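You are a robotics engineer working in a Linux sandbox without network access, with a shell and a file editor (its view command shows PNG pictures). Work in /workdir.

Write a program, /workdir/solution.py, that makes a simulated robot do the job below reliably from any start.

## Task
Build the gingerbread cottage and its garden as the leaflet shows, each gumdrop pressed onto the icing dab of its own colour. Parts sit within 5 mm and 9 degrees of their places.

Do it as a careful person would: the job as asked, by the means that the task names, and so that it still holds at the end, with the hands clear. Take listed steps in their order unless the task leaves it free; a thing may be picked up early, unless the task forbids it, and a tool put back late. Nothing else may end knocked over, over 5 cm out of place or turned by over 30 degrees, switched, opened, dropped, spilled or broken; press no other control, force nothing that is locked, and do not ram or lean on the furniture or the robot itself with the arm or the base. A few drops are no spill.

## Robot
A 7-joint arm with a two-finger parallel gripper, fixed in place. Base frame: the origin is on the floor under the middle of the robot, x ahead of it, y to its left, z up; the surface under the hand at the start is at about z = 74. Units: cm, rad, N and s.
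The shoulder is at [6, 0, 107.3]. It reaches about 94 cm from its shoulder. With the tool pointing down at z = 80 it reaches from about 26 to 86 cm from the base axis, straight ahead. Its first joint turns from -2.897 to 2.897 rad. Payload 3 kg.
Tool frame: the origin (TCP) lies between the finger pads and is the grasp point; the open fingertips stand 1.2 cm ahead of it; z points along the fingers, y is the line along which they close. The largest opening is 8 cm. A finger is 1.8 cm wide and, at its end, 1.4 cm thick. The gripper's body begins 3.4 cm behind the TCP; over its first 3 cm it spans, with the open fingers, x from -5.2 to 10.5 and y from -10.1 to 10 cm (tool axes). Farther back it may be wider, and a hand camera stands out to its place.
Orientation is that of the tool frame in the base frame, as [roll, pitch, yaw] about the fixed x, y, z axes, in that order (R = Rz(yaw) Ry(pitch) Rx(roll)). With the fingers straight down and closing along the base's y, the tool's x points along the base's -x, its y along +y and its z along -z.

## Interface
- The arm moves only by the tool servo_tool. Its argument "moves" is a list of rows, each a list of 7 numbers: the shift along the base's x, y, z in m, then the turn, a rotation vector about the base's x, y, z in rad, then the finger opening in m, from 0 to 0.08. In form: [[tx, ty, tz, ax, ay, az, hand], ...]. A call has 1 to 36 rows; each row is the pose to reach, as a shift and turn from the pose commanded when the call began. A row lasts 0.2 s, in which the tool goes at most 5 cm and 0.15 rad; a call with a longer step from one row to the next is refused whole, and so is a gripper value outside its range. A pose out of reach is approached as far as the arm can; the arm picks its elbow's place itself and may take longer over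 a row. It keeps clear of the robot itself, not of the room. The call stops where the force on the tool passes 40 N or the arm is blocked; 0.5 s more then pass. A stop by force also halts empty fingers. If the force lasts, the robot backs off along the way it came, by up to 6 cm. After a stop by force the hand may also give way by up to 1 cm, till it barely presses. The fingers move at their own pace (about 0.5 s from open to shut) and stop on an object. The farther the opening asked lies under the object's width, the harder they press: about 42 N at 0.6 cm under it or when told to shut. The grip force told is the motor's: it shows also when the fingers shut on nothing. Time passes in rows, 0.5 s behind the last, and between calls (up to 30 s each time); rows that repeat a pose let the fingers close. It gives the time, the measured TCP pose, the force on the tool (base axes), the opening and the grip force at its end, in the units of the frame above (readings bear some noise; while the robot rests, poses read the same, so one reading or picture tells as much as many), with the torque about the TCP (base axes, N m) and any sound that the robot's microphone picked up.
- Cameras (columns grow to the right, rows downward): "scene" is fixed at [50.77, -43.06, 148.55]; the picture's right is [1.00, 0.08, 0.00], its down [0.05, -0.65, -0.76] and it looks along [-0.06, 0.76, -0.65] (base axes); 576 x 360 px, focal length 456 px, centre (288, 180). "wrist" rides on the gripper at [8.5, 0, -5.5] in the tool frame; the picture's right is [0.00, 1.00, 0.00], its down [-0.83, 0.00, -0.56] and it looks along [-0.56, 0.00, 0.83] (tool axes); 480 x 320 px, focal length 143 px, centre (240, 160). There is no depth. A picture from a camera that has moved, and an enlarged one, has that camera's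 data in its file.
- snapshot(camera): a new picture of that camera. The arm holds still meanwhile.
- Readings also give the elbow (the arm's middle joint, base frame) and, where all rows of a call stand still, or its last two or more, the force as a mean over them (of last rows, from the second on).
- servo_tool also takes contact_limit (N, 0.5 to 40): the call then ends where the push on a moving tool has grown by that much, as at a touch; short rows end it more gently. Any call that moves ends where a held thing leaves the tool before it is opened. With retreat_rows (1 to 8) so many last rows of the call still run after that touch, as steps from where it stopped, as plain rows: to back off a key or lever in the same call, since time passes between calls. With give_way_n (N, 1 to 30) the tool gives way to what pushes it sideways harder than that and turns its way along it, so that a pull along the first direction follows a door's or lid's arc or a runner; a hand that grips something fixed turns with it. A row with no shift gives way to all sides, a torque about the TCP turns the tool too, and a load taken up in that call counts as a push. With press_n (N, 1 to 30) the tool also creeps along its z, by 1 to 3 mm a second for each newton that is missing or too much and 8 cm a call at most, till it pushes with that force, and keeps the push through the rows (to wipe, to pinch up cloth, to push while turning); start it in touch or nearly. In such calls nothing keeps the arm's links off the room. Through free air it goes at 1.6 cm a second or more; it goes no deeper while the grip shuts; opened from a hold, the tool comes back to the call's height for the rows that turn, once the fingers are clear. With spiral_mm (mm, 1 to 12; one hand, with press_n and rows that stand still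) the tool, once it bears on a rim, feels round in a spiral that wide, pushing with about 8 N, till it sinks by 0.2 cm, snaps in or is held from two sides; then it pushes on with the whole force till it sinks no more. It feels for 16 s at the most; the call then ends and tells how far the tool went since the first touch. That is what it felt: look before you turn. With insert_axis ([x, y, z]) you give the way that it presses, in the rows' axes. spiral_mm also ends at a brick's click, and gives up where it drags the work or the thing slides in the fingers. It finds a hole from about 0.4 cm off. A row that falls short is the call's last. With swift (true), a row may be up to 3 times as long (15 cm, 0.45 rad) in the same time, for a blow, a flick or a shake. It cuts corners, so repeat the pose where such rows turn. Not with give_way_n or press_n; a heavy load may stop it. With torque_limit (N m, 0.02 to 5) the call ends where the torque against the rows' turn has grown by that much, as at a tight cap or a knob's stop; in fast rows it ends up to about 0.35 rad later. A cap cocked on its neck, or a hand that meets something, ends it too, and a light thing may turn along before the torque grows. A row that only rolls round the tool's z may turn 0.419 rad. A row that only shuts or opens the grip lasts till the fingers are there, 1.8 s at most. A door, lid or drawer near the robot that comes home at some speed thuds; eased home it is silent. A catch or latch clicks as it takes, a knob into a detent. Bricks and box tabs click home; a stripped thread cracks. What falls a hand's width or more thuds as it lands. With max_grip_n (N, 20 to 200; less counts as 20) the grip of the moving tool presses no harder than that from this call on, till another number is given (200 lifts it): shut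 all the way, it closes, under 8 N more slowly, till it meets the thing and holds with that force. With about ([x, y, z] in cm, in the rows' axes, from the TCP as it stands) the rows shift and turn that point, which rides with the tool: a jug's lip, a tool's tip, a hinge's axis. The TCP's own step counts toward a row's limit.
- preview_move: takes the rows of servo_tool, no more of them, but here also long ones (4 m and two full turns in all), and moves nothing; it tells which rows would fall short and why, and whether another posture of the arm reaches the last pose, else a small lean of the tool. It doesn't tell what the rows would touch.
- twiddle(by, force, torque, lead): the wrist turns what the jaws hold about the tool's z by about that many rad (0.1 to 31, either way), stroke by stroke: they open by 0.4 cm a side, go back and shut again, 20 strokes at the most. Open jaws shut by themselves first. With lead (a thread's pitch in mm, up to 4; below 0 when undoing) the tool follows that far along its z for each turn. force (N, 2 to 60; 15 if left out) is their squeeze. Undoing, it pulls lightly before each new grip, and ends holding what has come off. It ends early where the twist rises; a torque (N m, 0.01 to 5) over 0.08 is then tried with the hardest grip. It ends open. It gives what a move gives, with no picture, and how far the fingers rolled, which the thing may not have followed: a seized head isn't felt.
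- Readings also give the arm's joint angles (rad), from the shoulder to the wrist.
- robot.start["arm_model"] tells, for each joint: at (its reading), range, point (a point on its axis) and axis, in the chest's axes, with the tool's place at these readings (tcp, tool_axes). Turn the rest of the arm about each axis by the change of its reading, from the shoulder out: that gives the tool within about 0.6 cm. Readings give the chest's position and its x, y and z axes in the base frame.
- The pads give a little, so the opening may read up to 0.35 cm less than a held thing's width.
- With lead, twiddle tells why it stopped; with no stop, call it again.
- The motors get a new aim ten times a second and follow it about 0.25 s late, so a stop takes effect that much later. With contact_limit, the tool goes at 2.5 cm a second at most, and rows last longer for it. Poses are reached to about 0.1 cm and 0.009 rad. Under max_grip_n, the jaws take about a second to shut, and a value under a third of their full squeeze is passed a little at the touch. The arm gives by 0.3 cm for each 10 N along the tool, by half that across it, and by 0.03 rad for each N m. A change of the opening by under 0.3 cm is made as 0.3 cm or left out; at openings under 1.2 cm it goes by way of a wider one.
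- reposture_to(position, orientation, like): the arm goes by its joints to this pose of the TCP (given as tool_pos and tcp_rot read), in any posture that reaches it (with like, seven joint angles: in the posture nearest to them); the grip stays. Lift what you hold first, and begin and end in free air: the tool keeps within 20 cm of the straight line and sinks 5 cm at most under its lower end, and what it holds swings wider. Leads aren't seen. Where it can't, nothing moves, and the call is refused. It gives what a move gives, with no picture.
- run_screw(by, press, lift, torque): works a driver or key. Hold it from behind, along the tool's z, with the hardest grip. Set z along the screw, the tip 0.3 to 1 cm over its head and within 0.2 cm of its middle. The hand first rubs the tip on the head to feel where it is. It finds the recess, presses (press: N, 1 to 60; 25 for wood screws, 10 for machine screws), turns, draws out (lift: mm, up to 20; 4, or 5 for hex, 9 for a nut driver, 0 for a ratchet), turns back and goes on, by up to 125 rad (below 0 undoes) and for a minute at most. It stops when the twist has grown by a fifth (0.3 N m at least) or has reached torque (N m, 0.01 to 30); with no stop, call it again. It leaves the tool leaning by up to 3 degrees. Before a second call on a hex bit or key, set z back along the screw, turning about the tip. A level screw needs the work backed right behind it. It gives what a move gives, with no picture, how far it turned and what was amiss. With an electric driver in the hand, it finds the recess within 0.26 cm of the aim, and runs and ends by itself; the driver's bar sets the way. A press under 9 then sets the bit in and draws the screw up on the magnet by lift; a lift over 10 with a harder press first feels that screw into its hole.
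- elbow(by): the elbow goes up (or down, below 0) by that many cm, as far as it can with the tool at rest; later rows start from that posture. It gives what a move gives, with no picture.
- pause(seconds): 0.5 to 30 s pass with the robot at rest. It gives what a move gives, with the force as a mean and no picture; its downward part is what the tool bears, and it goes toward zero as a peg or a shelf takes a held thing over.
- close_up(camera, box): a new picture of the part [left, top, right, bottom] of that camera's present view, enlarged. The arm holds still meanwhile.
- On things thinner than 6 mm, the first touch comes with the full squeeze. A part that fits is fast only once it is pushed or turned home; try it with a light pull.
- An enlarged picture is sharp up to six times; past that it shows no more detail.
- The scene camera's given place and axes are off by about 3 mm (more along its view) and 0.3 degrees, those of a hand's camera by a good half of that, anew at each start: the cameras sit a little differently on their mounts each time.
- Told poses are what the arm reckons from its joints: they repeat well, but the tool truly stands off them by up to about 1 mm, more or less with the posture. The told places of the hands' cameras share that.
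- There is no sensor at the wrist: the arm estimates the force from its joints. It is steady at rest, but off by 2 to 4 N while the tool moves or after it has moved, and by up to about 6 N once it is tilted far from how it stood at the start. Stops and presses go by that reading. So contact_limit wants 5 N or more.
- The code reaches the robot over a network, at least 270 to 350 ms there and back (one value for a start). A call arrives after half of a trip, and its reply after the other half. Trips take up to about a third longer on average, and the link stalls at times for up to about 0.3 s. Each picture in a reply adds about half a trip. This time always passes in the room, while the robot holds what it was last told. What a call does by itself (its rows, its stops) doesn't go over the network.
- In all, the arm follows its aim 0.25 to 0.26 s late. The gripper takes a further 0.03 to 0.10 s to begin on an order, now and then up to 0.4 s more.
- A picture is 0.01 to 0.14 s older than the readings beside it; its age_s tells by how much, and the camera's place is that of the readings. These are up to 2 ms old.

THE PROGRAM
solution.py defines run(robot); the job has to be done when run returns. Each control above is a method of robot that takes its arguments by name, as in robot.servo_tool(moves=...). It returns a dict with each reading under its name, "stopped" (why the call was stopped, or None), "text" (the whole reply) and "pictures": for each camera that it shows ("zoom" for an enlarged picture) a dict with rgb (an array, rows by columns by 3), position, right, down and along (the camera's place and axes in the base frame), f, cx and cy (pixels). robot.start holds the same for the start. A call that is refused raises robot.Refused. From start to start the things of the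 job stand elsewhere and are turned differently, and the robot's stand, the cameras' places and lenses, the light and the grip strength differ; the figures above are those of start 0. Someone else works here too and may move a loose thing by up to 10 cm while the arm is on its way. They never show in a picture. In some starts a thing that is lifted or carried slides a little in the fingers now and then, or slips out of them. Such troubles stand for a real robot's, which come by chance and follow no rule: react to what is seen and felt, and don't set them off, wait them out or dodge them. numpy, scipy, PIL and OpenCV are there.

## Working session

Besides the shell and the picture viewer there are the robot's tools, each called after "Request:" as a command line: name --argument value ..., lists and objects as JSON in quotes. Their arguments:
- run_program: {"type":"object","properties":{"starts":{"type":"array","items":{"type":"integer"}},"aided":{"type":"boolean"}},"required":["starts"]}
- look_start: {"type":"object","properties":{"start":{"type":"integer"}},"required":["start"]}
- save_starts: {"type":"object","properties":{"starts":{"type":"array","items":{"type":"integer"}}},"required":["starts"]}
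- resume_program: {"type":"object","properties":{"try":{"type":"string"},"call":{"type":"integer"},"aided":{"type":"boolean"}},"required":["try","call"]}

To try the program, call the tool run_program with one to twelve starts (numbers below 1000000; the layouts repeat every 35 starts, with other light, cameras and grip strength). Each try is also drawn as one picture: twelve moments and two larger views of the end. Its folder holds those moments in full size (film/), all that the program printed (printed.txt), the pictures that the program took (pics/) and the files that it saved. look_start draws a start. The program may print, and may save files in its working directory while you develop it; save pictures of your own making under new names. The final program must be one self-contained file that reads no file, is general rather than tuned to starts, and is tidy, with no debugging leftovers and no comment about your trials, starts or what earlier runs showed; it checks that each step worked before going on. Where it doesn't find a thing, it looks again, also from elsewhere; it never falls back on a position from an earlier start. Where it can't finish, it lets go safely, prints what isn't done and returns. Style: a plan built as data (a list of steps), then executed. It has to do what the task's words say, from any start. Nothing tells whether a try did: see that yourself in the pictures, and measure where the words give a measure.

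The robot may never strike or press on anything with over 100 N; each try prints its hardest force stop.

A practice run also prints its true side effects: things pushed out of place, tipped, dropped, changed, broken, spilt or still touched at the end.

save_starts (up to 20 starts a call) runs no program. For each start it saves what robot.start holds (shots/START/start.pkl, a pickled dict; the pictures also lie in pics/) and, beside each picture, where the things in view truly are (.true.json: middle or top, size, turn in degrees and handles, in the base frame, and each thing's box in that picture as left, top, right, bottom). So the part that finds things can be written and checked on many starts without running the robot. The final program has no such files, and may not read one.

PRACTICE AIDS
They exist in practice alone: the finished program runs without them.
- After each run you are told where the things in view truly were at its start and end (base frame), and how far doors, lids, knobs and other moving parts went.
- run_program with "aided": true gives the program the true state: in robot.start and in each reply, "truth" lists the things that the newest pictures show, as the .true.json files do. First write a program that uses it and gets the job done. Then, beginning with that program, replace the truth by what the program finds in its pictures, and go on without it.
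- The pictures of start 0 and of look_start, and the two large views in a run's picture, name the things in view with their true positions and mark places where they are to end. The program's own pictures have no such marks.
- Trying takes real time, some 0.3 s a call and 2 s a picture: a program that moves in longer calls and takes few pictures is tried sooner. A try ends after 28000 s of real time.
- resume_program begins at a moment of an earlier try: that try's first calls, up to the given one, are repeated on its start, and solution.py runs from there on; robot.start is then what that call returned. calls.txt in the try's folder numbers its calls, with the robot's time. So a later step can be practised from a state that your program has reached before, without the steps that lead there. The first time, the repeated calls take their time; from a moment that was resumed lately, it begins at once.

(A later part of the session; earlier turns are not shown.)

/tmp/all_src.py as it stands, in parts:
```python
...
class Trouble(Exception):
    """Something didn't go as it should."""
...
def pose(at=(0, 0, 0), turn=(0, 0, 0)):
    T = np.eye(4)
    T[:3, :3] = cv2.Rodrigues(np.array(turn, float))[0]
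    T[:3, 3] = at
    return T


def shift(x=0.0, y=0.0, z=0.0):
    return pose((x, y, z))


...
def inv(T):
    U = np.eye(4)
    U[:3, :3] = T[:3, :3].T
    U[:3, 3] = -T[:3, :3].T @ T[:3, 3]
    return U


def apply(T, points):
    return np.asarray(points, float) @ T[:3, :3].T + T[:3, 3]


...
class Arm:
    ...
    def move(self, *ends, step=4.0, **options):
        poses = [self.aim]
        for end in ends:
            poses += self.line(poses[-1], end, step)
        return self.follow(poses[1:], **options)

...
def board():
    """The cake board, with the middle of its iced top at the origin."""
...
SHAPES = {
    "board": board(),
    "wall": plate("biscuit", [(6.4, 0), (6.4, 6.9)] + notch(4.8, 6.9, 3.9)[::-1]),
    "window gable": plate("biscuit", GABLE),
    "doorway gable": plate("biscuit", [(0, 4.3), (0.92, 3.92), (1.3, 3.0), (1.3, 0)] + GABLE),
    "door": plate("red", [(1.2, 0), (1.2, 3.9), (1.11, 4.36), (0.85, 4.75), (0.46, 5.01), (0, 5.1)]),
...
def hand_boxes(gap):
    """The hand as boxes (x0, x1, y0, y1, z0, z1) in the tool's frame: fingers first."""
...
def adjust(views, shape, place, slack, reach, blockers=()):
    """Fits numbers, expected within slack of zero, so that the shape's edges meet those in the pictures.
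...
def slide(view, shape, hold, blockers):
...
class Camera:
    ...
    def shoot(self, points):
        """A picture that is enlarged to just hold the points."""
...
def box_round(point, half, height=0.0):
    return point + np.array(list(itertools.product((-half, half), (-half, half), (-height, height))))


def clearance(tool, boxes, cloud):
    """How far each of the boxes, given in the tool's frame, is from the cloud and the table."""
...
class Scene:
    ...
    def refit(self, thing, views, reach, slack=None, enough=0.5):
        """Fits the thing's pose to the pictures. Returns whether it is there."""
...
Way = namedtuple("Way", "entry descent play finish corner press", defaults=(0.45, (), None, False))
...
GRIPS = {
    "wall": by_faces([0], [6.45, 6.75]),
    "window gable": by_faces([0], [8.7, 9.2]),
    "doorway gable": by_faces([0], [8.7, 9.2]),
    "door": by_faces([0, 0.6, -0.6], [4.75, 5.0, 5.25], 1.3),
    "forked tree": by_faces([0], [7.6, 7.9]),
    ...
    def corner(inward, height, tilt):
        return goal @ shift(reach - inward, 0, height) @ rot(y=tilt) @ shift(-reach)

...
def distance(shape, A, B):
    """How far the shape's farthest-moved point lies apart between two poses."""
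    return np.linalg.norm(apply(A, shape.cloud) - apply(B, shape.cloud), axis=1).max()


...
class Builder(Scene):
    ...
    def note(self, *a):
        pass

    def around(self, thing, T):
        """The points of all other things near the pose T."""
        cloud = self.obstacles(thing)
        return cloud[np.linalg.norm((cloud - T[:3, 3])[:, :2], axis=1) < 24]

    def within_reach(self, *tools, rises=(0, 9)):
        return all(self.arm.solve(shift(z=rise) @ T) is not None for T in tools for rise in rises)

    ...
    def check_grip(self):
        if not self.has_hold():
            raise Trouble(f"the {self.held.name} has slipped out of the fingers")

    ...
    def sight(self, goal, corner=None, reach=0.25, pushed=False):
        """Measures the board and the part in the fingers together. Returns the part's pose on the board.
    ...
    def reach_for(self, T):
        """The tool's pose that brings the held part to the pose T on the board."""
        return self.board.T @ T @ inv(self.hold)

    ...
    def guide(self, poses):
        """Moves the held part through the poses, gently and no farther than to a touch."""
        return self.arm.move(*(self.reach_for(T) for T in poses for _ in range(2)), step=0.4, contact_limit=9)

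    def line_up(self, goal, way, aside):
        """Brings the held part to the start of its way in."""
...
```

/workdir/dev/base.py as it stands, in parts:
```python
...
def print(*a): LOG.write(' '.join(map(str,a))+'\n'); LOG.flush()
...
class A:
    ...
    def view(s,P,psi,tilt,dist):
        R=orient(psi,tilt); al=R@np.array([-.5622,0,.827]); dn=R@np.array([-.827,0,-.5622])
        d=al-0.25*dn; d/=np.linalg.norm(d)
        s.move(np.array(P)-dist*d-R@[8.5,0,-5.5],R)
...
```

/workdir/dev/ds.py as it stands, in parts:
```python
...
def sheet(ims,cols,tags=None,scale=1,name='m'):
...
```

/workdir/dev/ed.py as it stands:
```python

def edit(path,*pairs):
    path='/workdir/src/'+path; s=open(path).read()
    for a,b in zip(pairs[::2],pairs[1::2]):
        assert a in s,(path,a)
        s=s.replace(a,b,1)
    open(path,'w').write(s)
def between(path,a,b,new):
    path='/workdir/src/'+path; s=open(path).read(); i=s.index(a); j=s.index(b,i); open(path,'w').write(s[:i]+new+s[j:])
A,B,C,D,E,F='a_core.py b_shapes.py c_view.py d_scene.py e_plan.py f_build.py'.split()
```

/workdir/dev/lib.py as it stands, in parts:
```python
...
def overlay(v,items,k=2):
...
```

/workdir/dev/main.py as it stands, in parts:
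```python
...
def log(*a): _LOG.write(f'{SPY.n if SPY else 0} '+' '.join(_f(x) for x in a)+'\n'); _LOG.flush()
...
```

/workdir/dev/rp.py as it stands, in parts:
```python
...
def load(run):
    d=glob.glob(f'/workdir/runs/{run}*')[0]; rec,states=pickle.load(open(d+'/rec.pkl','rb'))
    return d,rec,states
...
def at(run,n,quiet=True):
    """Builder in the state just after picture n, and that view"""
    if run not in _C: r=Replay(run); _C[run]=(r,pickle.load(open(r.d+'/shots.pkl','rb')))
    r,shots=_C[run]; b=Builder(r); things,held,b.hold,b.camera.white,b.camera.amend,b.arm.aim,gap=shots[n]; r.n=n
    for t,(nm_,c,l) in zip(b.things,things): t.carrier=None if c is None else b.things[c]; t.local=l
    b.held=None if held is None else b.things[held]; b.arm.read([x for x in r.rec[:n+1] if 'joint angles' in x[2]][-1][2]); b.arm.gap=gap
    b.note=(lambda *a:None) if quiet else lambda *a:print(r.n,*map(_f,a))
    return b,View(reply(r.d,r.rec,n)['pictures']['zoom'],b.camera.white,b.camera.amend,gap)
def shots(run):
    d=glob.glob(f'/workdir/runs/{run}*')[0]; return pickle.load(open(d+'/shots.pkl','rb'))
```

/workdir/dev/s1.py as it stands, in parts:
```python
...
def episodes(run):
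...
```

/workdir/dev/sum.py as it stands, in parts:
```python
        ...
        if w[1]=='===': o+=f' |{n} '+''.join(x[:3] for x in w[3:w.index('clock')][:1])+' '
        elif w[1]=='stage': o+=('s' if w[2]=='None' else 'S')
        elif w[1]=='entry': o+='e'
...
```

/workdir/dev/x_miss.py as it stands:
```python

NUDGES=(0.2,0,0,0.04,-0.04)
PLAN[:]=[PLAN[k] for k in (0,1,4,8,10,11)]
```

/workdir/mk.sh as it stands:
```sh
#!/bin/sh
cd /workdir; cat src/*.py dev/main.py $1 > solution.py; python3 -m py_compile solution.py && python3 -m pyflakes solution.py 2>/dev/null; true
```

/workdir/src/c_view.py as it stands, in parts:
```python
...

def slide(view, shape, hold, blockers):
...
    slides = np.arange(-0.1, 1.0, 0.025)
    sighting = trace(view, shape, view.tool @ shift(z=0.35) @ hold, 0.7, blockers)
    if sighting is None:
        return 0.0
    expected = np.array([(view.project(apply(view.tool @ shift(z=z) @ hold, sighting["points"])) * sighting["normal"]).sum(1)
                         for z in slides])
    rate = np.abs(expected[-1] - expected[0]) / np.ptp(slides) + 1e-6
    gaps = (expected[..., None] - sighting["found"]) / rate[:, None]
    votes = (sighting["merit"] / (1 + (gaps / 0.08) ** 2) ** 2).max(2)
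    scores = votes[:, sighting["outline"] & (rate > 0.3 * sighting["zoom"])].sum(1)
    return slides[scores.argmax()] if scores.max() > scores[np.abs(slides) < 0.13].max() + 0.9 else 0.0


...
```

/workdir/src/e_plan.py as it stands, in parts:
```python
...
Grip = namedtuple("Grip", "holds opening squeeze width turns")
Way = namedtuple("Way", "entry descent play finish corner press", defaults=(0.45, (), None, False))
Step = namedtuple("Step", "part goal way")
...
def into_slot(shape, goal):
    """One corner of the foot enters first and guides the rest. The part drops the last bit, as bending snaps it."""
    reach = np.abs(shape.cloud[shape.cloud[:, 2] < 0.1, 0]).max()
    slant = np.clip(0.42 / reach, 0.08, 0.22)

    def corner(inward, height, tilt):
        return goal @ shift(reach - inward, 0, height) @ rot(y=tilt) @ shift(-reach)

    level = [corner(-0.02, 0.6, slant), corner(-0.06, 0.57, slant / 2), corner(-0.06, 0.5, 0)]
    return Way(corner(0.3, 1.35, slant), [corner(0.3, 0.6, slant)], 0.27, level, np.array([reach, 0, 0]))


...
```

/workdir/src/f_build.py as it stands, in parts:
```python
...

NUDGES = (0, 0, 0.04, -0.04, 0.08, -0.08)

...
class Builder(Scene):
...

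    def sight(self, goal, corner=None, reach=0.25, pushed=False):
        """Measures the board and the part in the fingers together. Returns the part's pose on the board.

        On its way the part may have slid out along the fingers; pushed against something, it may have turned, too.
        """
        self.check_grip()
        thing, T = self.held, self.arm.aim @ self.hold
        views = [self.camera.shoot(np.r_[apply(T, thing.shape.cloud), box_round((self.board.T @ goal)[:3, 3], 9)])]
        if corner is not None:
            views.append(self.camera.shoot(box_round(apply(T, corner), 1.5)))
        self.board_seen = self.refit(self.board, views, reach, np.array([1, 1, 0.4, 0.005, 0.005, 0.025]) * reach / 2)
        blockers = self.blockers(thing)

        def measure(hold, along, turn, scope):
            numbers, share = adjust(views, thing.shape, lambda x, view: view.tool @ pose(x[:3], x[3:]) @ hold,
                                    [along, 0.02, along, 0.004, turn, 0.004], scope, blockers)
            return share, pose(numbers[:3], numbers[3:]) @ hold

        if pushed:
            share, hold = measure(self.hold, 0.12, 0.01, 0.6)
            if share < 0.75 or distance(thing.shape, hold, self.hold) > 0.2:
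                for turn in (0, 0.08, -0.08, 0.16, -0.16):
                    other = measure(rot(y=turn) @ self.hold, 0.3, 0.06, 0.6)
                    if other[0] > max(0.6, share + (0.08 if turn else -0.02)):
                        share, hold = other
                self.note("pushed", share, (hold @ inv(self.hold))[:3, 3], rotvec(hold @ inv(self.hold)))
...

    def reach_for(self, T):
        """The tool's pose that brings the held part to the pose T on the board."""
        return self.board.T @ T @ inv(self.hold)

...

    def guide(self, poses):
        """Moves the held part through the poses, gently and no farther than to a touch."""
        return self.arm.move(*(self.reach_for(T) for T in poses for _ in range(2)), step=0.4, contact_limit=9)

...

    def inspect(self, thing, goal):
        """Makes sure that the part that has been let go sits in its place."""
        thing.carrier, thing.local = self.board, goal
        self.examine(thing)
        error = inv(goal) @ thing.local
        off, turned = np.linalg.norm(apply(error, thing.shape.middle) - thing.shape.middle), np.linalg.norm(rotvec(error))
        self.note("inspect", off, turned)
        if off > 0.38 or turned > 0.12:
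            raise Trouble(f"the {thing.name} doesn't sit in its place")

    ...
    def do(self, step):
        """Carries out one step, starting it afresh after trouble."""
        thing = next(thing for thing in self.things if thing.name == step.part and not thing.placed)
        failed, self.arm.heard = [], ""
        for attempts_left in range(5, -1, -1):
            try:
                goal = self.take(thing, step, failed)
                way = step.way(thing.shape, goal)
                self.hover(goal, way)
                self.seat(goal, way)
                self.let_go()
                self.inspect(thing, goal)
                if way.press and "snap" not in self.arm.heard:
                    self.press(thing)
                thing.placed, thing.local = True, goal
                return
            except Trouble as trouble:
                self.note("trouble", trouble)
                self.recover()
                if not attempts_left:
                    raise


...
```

View /workdir/pics/m1.png

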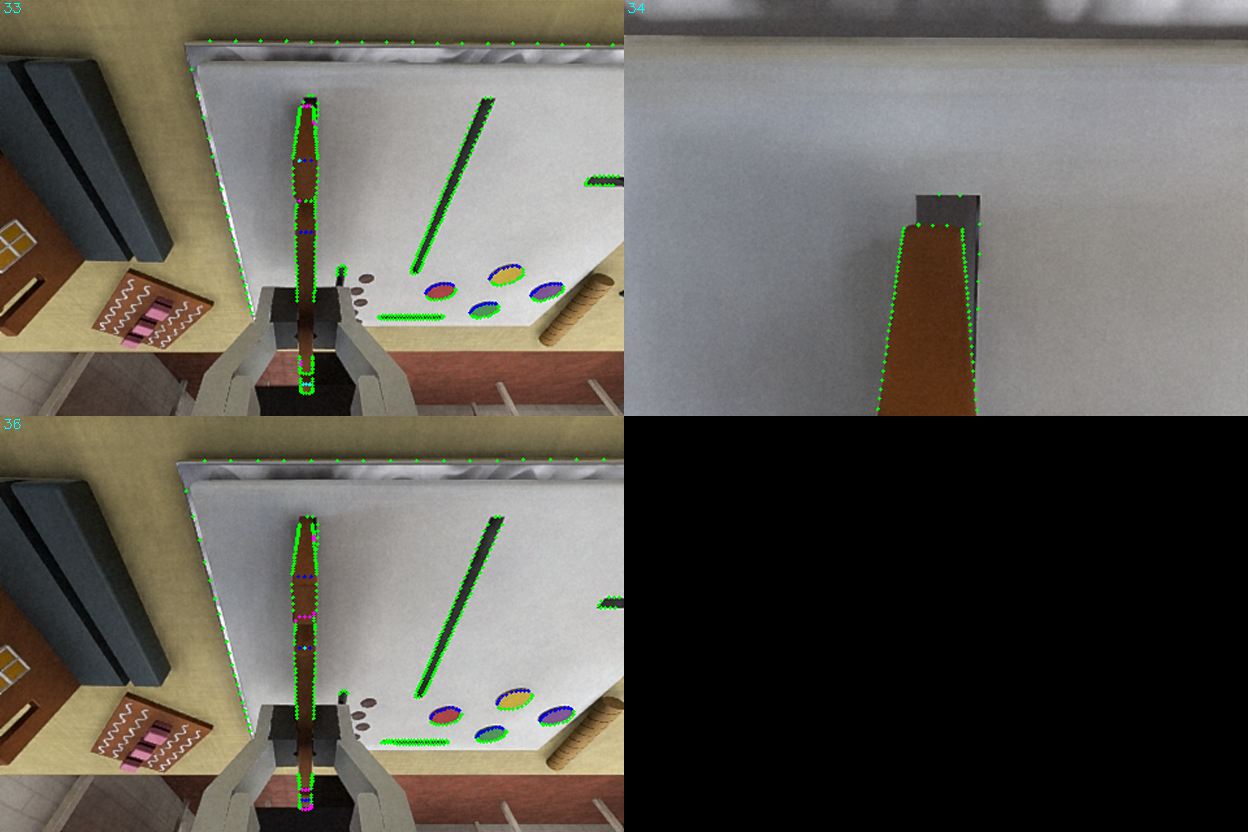

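```bash
cd /workdir/dev; python3 - <<'EOF'
from s1 import *
for s,ns in ((111,(32,35,37)),(112,(31,34,36)),(113,(32,35,37)),(113,(57,60,62))):
    d,rec,st=load(f'037_start{s}')
    print(s,[(rec[n][2]['contact_force'][2],rec[n][2]['tool_pos'][2],round(rec[n][1]['moves'][-1][2]*100,2),[l for l in rec[n][2]['text'].split('\n') if 'mean' in l]) for n in ns])
import re
F=[]
for run in sorted(os.path.basename(r) for k in ('028','030','031') for r in glob.glob(f'/workdir/runs/{k}*')):
    d,rec,st=load(run); L=[l.split() for l in open(d+'/log.txt')]
    L=[l for l in L if len(l)>2 and l[1] in('entry','stage')]
    for a,b,c in zip(L,L[1:],L[2:]):
        if (a[1],b[1],c[1])==('entry','stage','stage') and c[2]=='None':
            f=lambda n:[r[2]['contact_force'][2] for r in rec[:int(n)+1] if 'contact_force' in r[2]][-1]
            F.append((f(a[0]),f(b[0]),f(c[0])))
F=np.array(F); print(len(F),F.mean(0),F.std(0),np.sort(F[:,1]-F[:,0])[-8:],np.sort(F[:,2]-F[:,0])[-12:])
EOF
```

```text
111 [(0.7, 83.85, -0.6, []), (2.2, 83.14, -0.7, []), (5.9, 82.91, -0.55, [])]
112 [(0.3, 83.95, -0.6, []), (0.9, 83.23, -0.76, []), (6.5, 82.89, -0.61, [])]
113 [(1.0, 83.87, -0.6, []), (-0.3, 83.16, -0.73, []), (-0.2, 82.54, -0.59, [])]
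113 [(0.1, 83.88, -0.6, []), (1.7, 83.15, -0.81, []), (5.7, 83.0, -0.57, [])]
71 [0.455 0.468 1.017] [1.307 1.269 1.768] [1.4 1.6 1.7 2.  2.1 2.2 2.4 2.7] [1.5 1.5 1.6 1.6 1.8 1.9 2.1 3.1 4.2 4.7 6.6 8.8]
```

```bash
cd /workdir/dev && python3 - <<'EOF'
from ed import *
between(F,'    def sight(','    def reach_for','''    def sight(self, goal, corner=None, reach=0.25, pushed=False):
        """Measures the board and the part in the fingers together. Returns the part's pose on the board."""
        self.check_grip()
        thing, T = self.held, self.arm.aim @ self.hold
        views = [self.camera.shoot(np.r_[apply(T, thing.shape.cloud), box_round((self.board.T @ goal)[:3, 3], 9)])]
        if corner is not None:
            views.append(self.camera.shoot(box_round(apply(T, corner), 1.5)))
        self.board_seen = self.refit(self.board, views, reach, np.array([1, 1, 0.4, 0.005, 0.005, 0.025]) * reach / 2)
        blockers = self.blockers(thing)
        slid = slide(views[0], thing.shape, self.gripped, 0.6 if pushed else 0.1, blockers)
        self.gripped = shift(z=slid) @ self.gripped
        slack = [0.08, 0.02, 0.08, 0.004, 0.006 if thing.on_edge and not pushed else 0.03, 0.004]
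        numbers, share = adjust(views, thing.shape, lambda x, view: view.tool @ pose(x[:3], x[3:]) @ self.gripped, slack, 0.35, blockers)
        self.hold = pose(numbers[:3], numbers[3:]) @ self.gripped
        self.note("slid" if slid else "sight", self.board_seen, slid, share, numbers[:3], numbers[3:])
        return inv(self.board.T) @ views[0].tool @ self.hold

''')
between(F,'    def guide(','    def inspect','''    def line_up(self, goal, way, pushed):
        """Brings the held part to the start of its way in."""
        boxes, cloud = hand_boxes(GRIPS[self.held.name].opening), self.around(self.held, self.board.T @ goal)
        for _ in range(3):
            tools = [self.reach_for(T) for T in (way.entry, *way.descent)]
            if min(clearance(T, boxes, cloud)[8:].min() for T in tools) < 0.1 or not self.within_reach(*tools, rises=[0]):
                raise Trouble(f"the {self.held.name} has shifted too far in the fingers")
            self.arm.move(shift(z=0.6) @ tools[0], step=1.5)
            self.arm.move(tools[0], step=0.3)
            T = self.sight(goal, way.corner, pushed=pushed)
            self.note("entry", (inv(way.entry) @ T)[:3, 3], distance(self.held.shape, T, way.entry))
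            if distance(self.held.shape, T, way.entry) < 0.2:
                return

    def seat(self, goal, step):
        """Brings the held part into its place, anew and a little to the side if it meets something on the way."""
        arm = self.arm
        for count, nudge in enumerate(NUDGES):
            way = step.way(self.held.shape, goal @ shift(y=nudge))
            self.line_up(goal, way, pushed=count > 0)
            free, start, tools = arm.force[2], arm.aim, [self.reach_for(T) for T in way.descent for _ in range(2)]
            stop = arm.move(*tools, step=0.4, contact_limit=9)
            self.check_grip()
            short = arm.tool[2, 3] - tools[-1][2, 3] + GIVE * max(0, arm.force[2] - free)
            self.note("stage", stop and "STOP", short, arm.force[2] - free, (inv(tools[-1]) @ arm.tool)[:3, 3])
            if short < way.play:
                return
            arm.move(shift(z=max(0, start[2, 3] + 0.4 - arm.aim[2, 3])) @ arm.aim, step=0.6)
        raise Trouble(f"the {self.held.name} doesn't go into its place")

''')
edit(F,'NUDGES = (0, 0, 0.04, -0.04, 0.08, -0.08)','NUDGES = (0, 0, 0.05, -0.05)\nGIVE = 0.03  # cm for each N on the tool','self.seat(goal, way)','self.seat(goal, step)')
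edit(C,'def slide(view, shape, hold, blockers):','def slide(view, shape, hold, back, blockers):','"""How far a held part has slid out along the fingers, going by the ends of its outline."""','"""How far a held part has slid out along the fingers, or by up to `back` in, going by the ends of its outline."""',
'np.arange(-0.1, 1.0, 0.025)','np.arange(-back, 1.0, 0.025)','shift(z=0.35) @ hold, 0.7, blockers','shift(z=0.4 - back / 2) @ hold, 0.65 + back / 2, blockers')
edit(E,'"entry descent play finish corner press", defaults=(0.45, (), None, False)','"entry descent play corner press", defaults=(0.55, None, False)',
'''    level = [corner(-0.02, 0.6, slant), corner(-0.06, 0.57, slant / 2), corner(-0.06, 0.5, 0)]
    return Way(corner(0.3, 1.35, slant), [corner(0.3, 0.6, slant)], 0.27, level, np.array([reach, 0, 0]))''',
'''    descent = [corner(0.3, 0.6, slant), corner(-0.02, 0.6, slant), corner(-0.06, 0.55, slant / 2), corner(-0.06, 0.4, 0)]
    return Way(corner(0.3, 1.35, slant), descent, 0.27, np.array([reach, 0, 0]))''')
EOF
sed -i 's/^NUDGES=.*/NUDGES=(0.2,0,0,0.05,-0.05)/' x_miss.py; sed -i "s/elif w\[1\]=='stage': o+=('s' if w\[2\]=='None' else 'S')/elif w[1]=='stage': o+=('s' if w[2]=='None' else 'S')+(f'{float(w[3]):.2f}'[1:] if float(w[3])>.15 else '')/" sum.py; cd ..; ./mk.sh dev/x_miss.py
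```

```text
(no output)
```

Request:
run_program --starts '[111,112,113,114]' --aided true

```text
start 111: the program ran to its end; ended at 146 s after 77 calls; force stops 0; side effects: none; picture: runs/038_start111/film.png
truly, at the start (base frame, cm): iced cake board middle [70.0, 0.0, 75.1], turned -90.0 degrees; gingerbread side wall middle [74.9, 25.5, 78.2], turned -2.0 degrees; doorway gable middle [75.1, 33.1, 79.7], turned -2.0 degrees; gingerbread roof panel middle [57.9, 25.5, 75.0], turned -130.0 degrees; gingerbread fence middle [77.9, -20.6, 76.9], turned -3.0 degrees; gingerbread side wall middle [74.8, 21.7, 78.2], turned -2.0 degrees; window gable middle [75.0, 29.3, 79.7], turned -2.0 degrees; gingerbread roof panel middle [61.5, 51.3, 75.0], turned 39.0 degrees; gingerbread fence middle [77.7, -24.2, 76.9], turned -3.0 degrees; forked tree half middle [77.2, -35.0, 78.8], turned -3.0 degrees; pointed tree half middle [77.4, -31.4, 79.1], turned -3.0 degrees; red gingerbread door middle [77.6, -27.8, 77.3], turned -3.0 degrees; wafer roll middle [58.7, -18.9, 74.7], turned 99.0 degrees; red gumdrop middle [62.9, -30.2, 75.5], turned -71.0 degrees; yellow gumdrop middle [61.5, -39.4, 75.5], turned -123.0 degrees; green gumdrop middle [69.7, -24.8, 75.5], turned -116.0 degrees
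truly, at the end (base frame, cm): iced cake board middle [70.0, 0.0, 75.1], turned -90.0 degrees; gingerbread side wall middle [74.9, 25.5, 78.2], turned -2.0 degrees; doorway gable middle [75.1, 33.1, 79.7], turned -2.0 degrees; gingerbread roof panel middle [57.9, 25.5, 75.0], turned -130.0 degrees; gingerbread fence middle [77.9, -20.6, 76.9], turned -3.0 degrees; gingerbread side wall middle [73.6, 5.1, 76.3], turned -2.0 degrees; window gable middle [75.0, 29.3, 79.7], turned -2.0 degrees; gingerbread roof panel middle [61.5, 51.3, 75.0], turned 39.0 degrees; gingerbread fence middle [77.7, -24.2, 76.9], turned -3.0 degrees; forked tree half middle [77.2, -35.0, 78.8], turned -3.0 degrees; pointed tree half middle [77.4, -31.4, 79.1], turned -3.0 degrees; red gingerbread door middle [77.6, -27.8, 77.3], turned -3.0 degrees; wafer roll middle [58.7, -18.9, 74.7], turned 99.0 degrees; red gumdrop middle [62.9, -30.2, 75.5], turned -71.0 degrees; yellow gumdrop middle [61.5, -39.4, 75.5], turned -123.0 degrees; green gumdrop middle [69.7, -24.8, 75.5], turned -116.0 degrees
Stopped because the wall isn't where it should be. Not done: wall, wall, door, forked tree, fence, fence.

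start 112: the program ran to its end; ended at 409 s after 213 calls; force stops 0; side effects: none; picture: runs/038_start112/film.png
truly, at the start (base frame, cm): iced cake board middle [42.8, 43.3, 75.1], turned -51.0 degrees; gingerbread side wall middle [24.8, 60.1, 78.2], turned 39.0 degrees; doorway gable middle [20.1, 66.0, 79.7], turned 39.0 degrees; gingerbread roof panel middle [-1.6, 68.9, 75.0], turned -123.0 degrees; gingerbread fence middle [67.7, 30.5, 76.9], turned 41.0 degrees; gingerbread side wall middle [27.2, 57.1, 78.2], turned 39.0 degrees; window gable middle [22.4, 63.0, 79.7], turned 39.0 degrees; gingerbread roof panel middle [13.4, 79.7, 75.0], turned -24.0 degrees; gingerbread fence middle [70.1, 27.8, 76.9], turned 41.0 degrees; forked tree half middle [77.2, 19.6, 78.8], turned 41.0 degrees; pointed tree half middle [74.8, 22.4, 79.1], turned 41.0 degrees; red gingerbread door middle [72.5, 25.1, 77.3], turned 41.0 degrees; wafer roll middle [77.1, 8.7, 74.7], turned 158.0 degrees; red gumdrop middle [69.1, 3.1, 75.0], turned -178.0 degrees; yellow gumdrop middle [37.1, 25.6, 75.0], turned -160.0 degrees; green gumdrop middle [56.9, 13.6, 75.5], turned -89.0 degrees
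truly, at the end (base frame, cm): iced cake board middle [42.8, 43.2, 75.1], turned -51.0 degrees; gingerbread side wall middle [45.4, 45.7, 78.4], turned -141.0 degrees; doorway gable middle [20.1, 66.0, 79.7], turned 39.0 degrees; gingerbread roof panel middle [-1.6, 68.9, 75.0], turned -123.0 degrees; gingerbread fence middle [36.2, 36.3, 77.1], turned 129.0 degrees; gingerbread side wall middle [40.0, 52.2, 78.4], turned 39.0 degrees; window gable middle [22.4, 63.0, 79.7], turned 39.0 degrees; gingerbread roof panel middle [13.4, 79.7, 75.0], turned -24.0 degrees; gingerbread fence middle [29.1, 44.9, 77.1], turned -50.0 degrees; forked tree half middle [52.7, 39.9, 79.0], turned -50.0 degrees; pointed tree half middle [74.8, 22.4, 79.1], turned 41.0 degrees; red gingerbread door middle [36.3, 45.8, 77.5], turned -141.0 degrees; wafer roll middle [77.1, 8.7, 74.7], turned 158.0 degrees; red gumdrop middle [69.1, 3.1, 75.0], turned -178.0 degrees; yellow gumdrop middle [37.1, 25.6, 75.0], turned -160.0 degrees; green gumdrop middle [56.9, 13.6, 75.5], turned -89.0 degrees

start 113: the program ran to its end; ended at 695 s after 360 calls; force stops 0; side effects: none; picture: runs/038_start113/film.png
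truly, at the start (base frame, cm): iced cake board middle [52.5, 47.0, 75.1], turned -41.0 degrees; gingerbread side wall middle [39.8, 69.0, 78.2], turned 47.0 degrees; doorway gable middle [34.3, 74.2, 79.7], turned 47.0 degrees; gingerbread roof panel middle [21.1, 51.2, 75.0], turned 78.0 degrees; gingerbread fence middle [69.8, 32.5, 76.9], turned 40.0 degrees; gingerbread side wall middle [42.5, 66.3, 78.2], turned 47.0 degrees; window gable middle [37.0, 71.6, 79.7], turned 47.0 degrees; gingerbread roof panel middle [17.7, 82.7, 75.0], turned 156.0 degrees; gingerbread fence middle [72.1, 29.8, 76.9], turned 40.0 degrees; forked tree half middle [79.0, 21.5, 78.8], turned 40.0 degrees; pointed tree half middle [76.7, 24.3, 79.1], turned 40.0 degrees; red gingerbread door middle [74.4, 27.0, 77.3], turned 40.0 degrees; wafer roll middle [78.0, 35.0, 74.7], turned 46.0 degrees; red gumdrop middle [58.7, 15.0, 75.0], turned 66.0 degrees; yellow gumdrop middle [53.8, 12.9, 75.0], turned 153.0 degrees; green gumdrop middle [65.9, 4.6, 75.0], turned 110.0 degrees
truly, at the end (base frame, cm): iced cake board middle [52.5, 47.0, 75.1], turned -41.0 degrees; gingerbread side wall middle [54.6, 49.9, 78.4], turned 49.0 degrees; doorway gable middle [34.3, 74.2, 79.7], turned 47.0 degrees; gingerbread roof panel middle [21.1, 51.2, 75.0], turned 78.0 degrees; gingerbread fence middle [47.2, 39.1, 77.1], turned 139.0 degrees; gingerbread side wall middle [48.3, 55.4, 78.4], turned -131.0 degrees; window gable middle [37.0, 71.6, 79.7], turned 47.0 degrees; gingerbread roof panel middle [17.7, 82.7, 75.0], turned 156.0 degrees; gingerbread fence middle [38.7, 46.3, 77.1], turned 139.0 degrees; forked tree half middle [62.9, 45.3, 79.0], turned 139.0 degrees; pointed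 tree half middle [76.8, 24.2, 79.1], turned 40.0 degrees; red gingerbread door middle [45.7, 48.4, 77.5], turned 49.0 degrees; wafer roll middle [78.0, 35.0, 74.7], turned 46.0 degrees; red gumdrop middle [58.7, 15.0, 75.0], turned 66.0 degrees; yellow gumdrop middle [53.8, 12.9, 75.0], turned 153.0 degrees; green gumdrop middle [65.9, 4.6, 75.0], turned 110.0 degrees

start 114: the program ran to its end; ended at 704 s after 392 calls; force stops 0; side effects: none; picture: runs/038_start114/film.png
truly, at the start (base frame, cm): iced cake board middle [49.2, 38.4, 75.1], turned -140.0 degrees; gingerbread side wall middle [36.0, 62.7, 78.2], turned 12.0 degrees; doorway gable middle [34.4, 70.2, 79.7], turned 12.0 degrees; gingerbread roof panel middle [24.6, 45.1, 75.0], turned 49.0 degrees; gingerbread fence middle [71.2, 31.5, 76.9], turned 42.0 degrees; gingerbread side wall middle [36.8, 59.0, 78.2], turned 12.0 degrees; window gable middle [35.2, 66.5, 79.7], turned 12.0 degrees; gingerbread roof panel middle [11.3, 70.8, 75.0], turned 83.0 degrees; gingerbread fence middle [73.6, 28.8, 76.9], turned 42.0 degrees; forked tree half middle [80.8, 20.7, 78.8], turned 42.0 degrees; pointed tree half middle [78.4, 23.4, 79.1], turned 42.0 degrees; red gingerbread door middle [76.0, 26.1, 77.3], turned 42.0 degrees; wafer roll middle [76.1, 5.2, 75.0], turned -175.0 degrees; red gumdrop middle [72.1, 16.8, 75.5], turned 9.0 degrees; yellow gumdrop middle [83.4, 29.6, 75.0], turned 139.0 degrees; green gumdrop middle [86.5, 12.9, 75.0], turned 75.0 degrees
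truly, at the end (base frame, cm): iced cake board middle [49.3, 38.3, 75.1], turned -141.0 degrees; gingerbread side wall middle [51.8, 35.8, 78.4], turned 129.0 degrees; doorway gable middle [34.4, 70.2, 79.7], turned 12.0 degrees; gingerbread roof panel middle [24.6, 45.1, 75.0], turned 49.0 degrees; gingerbread fence middle [42.4, 44.8, 77.1], turned 39.0 degrees; gingerbread side wall middle [58.5, 41.2, 78.5], turned -51.0 degrees; window gable middle [35.2, 66.5, 79.7], turned 12.0 degrees; gingerbread roof panel middle [11.3, 70.8, 75.0], turned 83.0 degrees; gingerbread fence middle [51.0, 51.9, 77.1], turned -141.0 degrees; forked tree half middle [45.9, 28.3, 79.0], turned -140.0 degrees; pointed tree half middle [78.4, 23.4, 79.1], turned 42.0 degrees; red gingerbread door middle [51.9, 44.8, 77.5], turned 129.0 degrees; wafer roll middle [76.1, 5.2, 75.0], turned -175.0 degrees; red gumdrop middle [72.1, 16.8, 75.5], turned 9.0 degrees; yellow gumdrop middle [83.4, 29.6, 75.0], turned 139.0 degrees; green gumdrop middle [86.5, 12.9, 75.0], turned 75.0 degrees
```

```bash
cd /workdir; python3 dev/sum.py 038; grep -h stage runs/038*/log.txt | awk '{printf "%s %.2f %.1f | ", $3,$4,$5}' | sed 's/None //g'
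```

```text
038_start111: |17 wal ~0.7es<40 wall isn't where it should be><47 wall isn't where it should be><54 wall isn't where it should be><61 wall isn't where it should be><68 wall isn't where it should be><75 wall isn't where it should be> END 77
   PRINTED: Stopped because the wall isn't where it should be. Not done: wall, wall, door, forked tree, fence, fence.
038_start112: |17 wal es |38 wal ~0.7eS.47es |66 doo <76 STOP  the held thing left the tool; t><76 door has slipped out of fingers>es.42~-0.4ees |113 for es.68ees |144 fen <154 STOP  the held thing left the tool; t><154 fence has slipped out of fingers>eS.59ees |190 fen es END 213
038_start113: |17 wal es |39 wal eS.53ees |70 doo ~0.8<82 door has shifted too far in fingers><101 door has shifted too far in fingers><120 door has shifted too far in fingers><139 door has shifted too far in fingers>eS.47~-0.6e~0.4ees |182 for es.76ees.65es.41es.35~0.7ees(1.04 r0.53)<236 forked tree doesn't sit in its place>es |261 fen eS.75~-0.2ees(0.53 r0.17)<292 fence doesn't sit in its place>eS.99ees |327 fen eS.91ees END 360
038_start114: |17 wal es.43~0.6ees(0.52 r0.08)<48 wall doesn't sit in its place>es.45es |78 wal es.52~-0.2ees |109 doo es.26(1.27 r0.01)<130 door doesn't sit in its place>es.40~-0.5eeS.40~-0.3ees |174 for es.17(0.86 r0.02)<196 forked tree doesn't sit in its place>es.38es.31~-0.2eees |240 fen es.37~-0.3ees(0.45 r0.17)<271 fence doesn't sit in its place>es.28es(0.41 r0.17)<301 fence doesn't sit in its place>es.21(0.86 r0.03)<326 fence doesn't sit in its place>es.34~-0.3ees |360 fen es.27~-0.4ees END 392
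-0.01 -2.8 | 0.03 -0.5 | STOP 0.47 -0.5 | 0.03 -1.3 | 0.42 4.8 | -0.05 -0.6 | 0.68 7.6 | 0.01 -0.8 | STOP 0.59 -1.9 | -0.05 -0.5 | 0.07 -1.2 | 0.07 -0.6 | STOP 0.53 -1.1 | 0.01 -0.8 | STOP 0.47 0.1 | -0.04 -0.4 | 0.76 7.2 | 0.65 6.1 | 0.41 2.5 | 0.35 2.3 | 0.10 -2.9 | 0.05 -1.9 | STOP 0.75 0.1 | 0.09 0.8 | STOP 0.99 -1.1 | -0.03 -0.2 | STOP 0.91 -1.0 | -0.02 0.1 | 0.43 5.6 | 0.02 -1.4 | 0.45 5.4 | 0.01 0.2 | 0.52 5.2 | -0.03 0.0 | 0.26 4.6 | 0.40 4.8 | STOP 0.40 -0.8 | -0.00 -0.8 | 0.17 2.1 | 0.38 4.4 | 0.31 4.7 | 0.01 -1.4 | 0.37 3.5 | -0.04 1.4 | 0.28 3.5 | 0.04 0.0 | 0.21 2.1 | 0.34 6.4 | 0.10 1.7 | 0.27 2.1 | 0.07 -1.3 | 
```

```bash
cd /workdir/dev; cat > s5.py <<'EOF'
from s1 import *
for run in sorted(os.path.basename(r) for k in sys.argv[1:] for r in glob.glob(f'/workdir/runs/{k}*')):
    log={int(l.split()[0]):l.split() for l in open(f'/workdir/runs/{run}/log.txt') if ' slid ' in l or ' sight ' in l}
    o=''
    for ep in episodes(run):
        name=ep[0][1]; sh=SHAPES[name]; nominal=ep[0][3]; est=0; s=''; bad=False
        for n,_,tool,hold,t in ep:
            if n not in log: continue
            P=tool@nominal; dz=(apply(P,sh.middle)[2]-t['centre'][2])/-tool[2,2]; dt=t['tilt']-np.degrees(np.arccos(min(1,P[2,2]))); est+=float(log[n][3])
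            s+=f' {n}:{est:.2f}/{dz:.2f}'+(f't{dt:.0f}' if abs(dt)>2 else ''); bad|=abs(est-dz)>.22
        if bad: o+=f'\n   {name[:6]} tilt{np.arctan2(nominal[0,2],-nominal[2,2]):.2f}'+s
    print(run,o)
EOF
python3 s5.py 038; python3 - <<'EOF'
from v1 import *
import v1
ims=[]
for run,n in (('038_start111',30),('038_start112',51),('038_start113',82),('038_start114',38)):
    n=max(m for m in shots(run) if m<=n); b,v=at(run,n); ims.append(overlay(v,[(b.held.shape,v.tool@b.hold,b.blockers(b.held))],2)[:,330:630]); print(n)
sheet(ims,4,[1,2,3,4],1.2)
EOF
```

```text
038_start111 
   wall tilt-0.00 29:0.72/-0.06 33:0.72/-0.11
038_start112 
038_start113 
   door tilt-0.45 82:0.82/0.00
   door tilt-0.30 159:0.00/0.10 163:0.00/0.07 169:-0.60/-0.18 173:-0.22/-0.13 177:-0.22/-0.19
   forked tilt-0.00 194:0.00/0.07 198:0.00/0.07 204:0.00/-0.13t2 208:0.00/-0.06t2 214:0.00/-0.16t4 220:0.00/-0.22t5 226:0.68/-0.30t6 230:0.68/-0.28t6
   fence tilt-0.45 273:0.00/-0.00 277:0.00/-0.03 283:-0.25/0.01 287:-0.25/-0.11
038_start114 
   wall tilt-0.00 29:0.00/0.02 33:0.00/0.01 39:0.57/-0.31 43:0.57/-0.27
   wall tilt-0.00 63:0.00/0.06 67:0.00/0.03 73:0.00/-0.28
   door tilt0.15 145:0.00/0.26 149:0.00/0.21 155:-0.47/-0.32 159:-0.47/-0.26 165:-0.75/-0.66t2 169:-0.75/-0.67t2
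   forked tilt-0.00 211:0.00/0.03 215:0.00/0.05 221:0.00/-0.41 227:-0.17/-0.40 231:-0.17/-0.34 235:-0.17/-0.34
   fence tilt0.30 286:0.00/-0.03 290:0.00/0.04 296:0.00/-0.35
29
51
82
38
```

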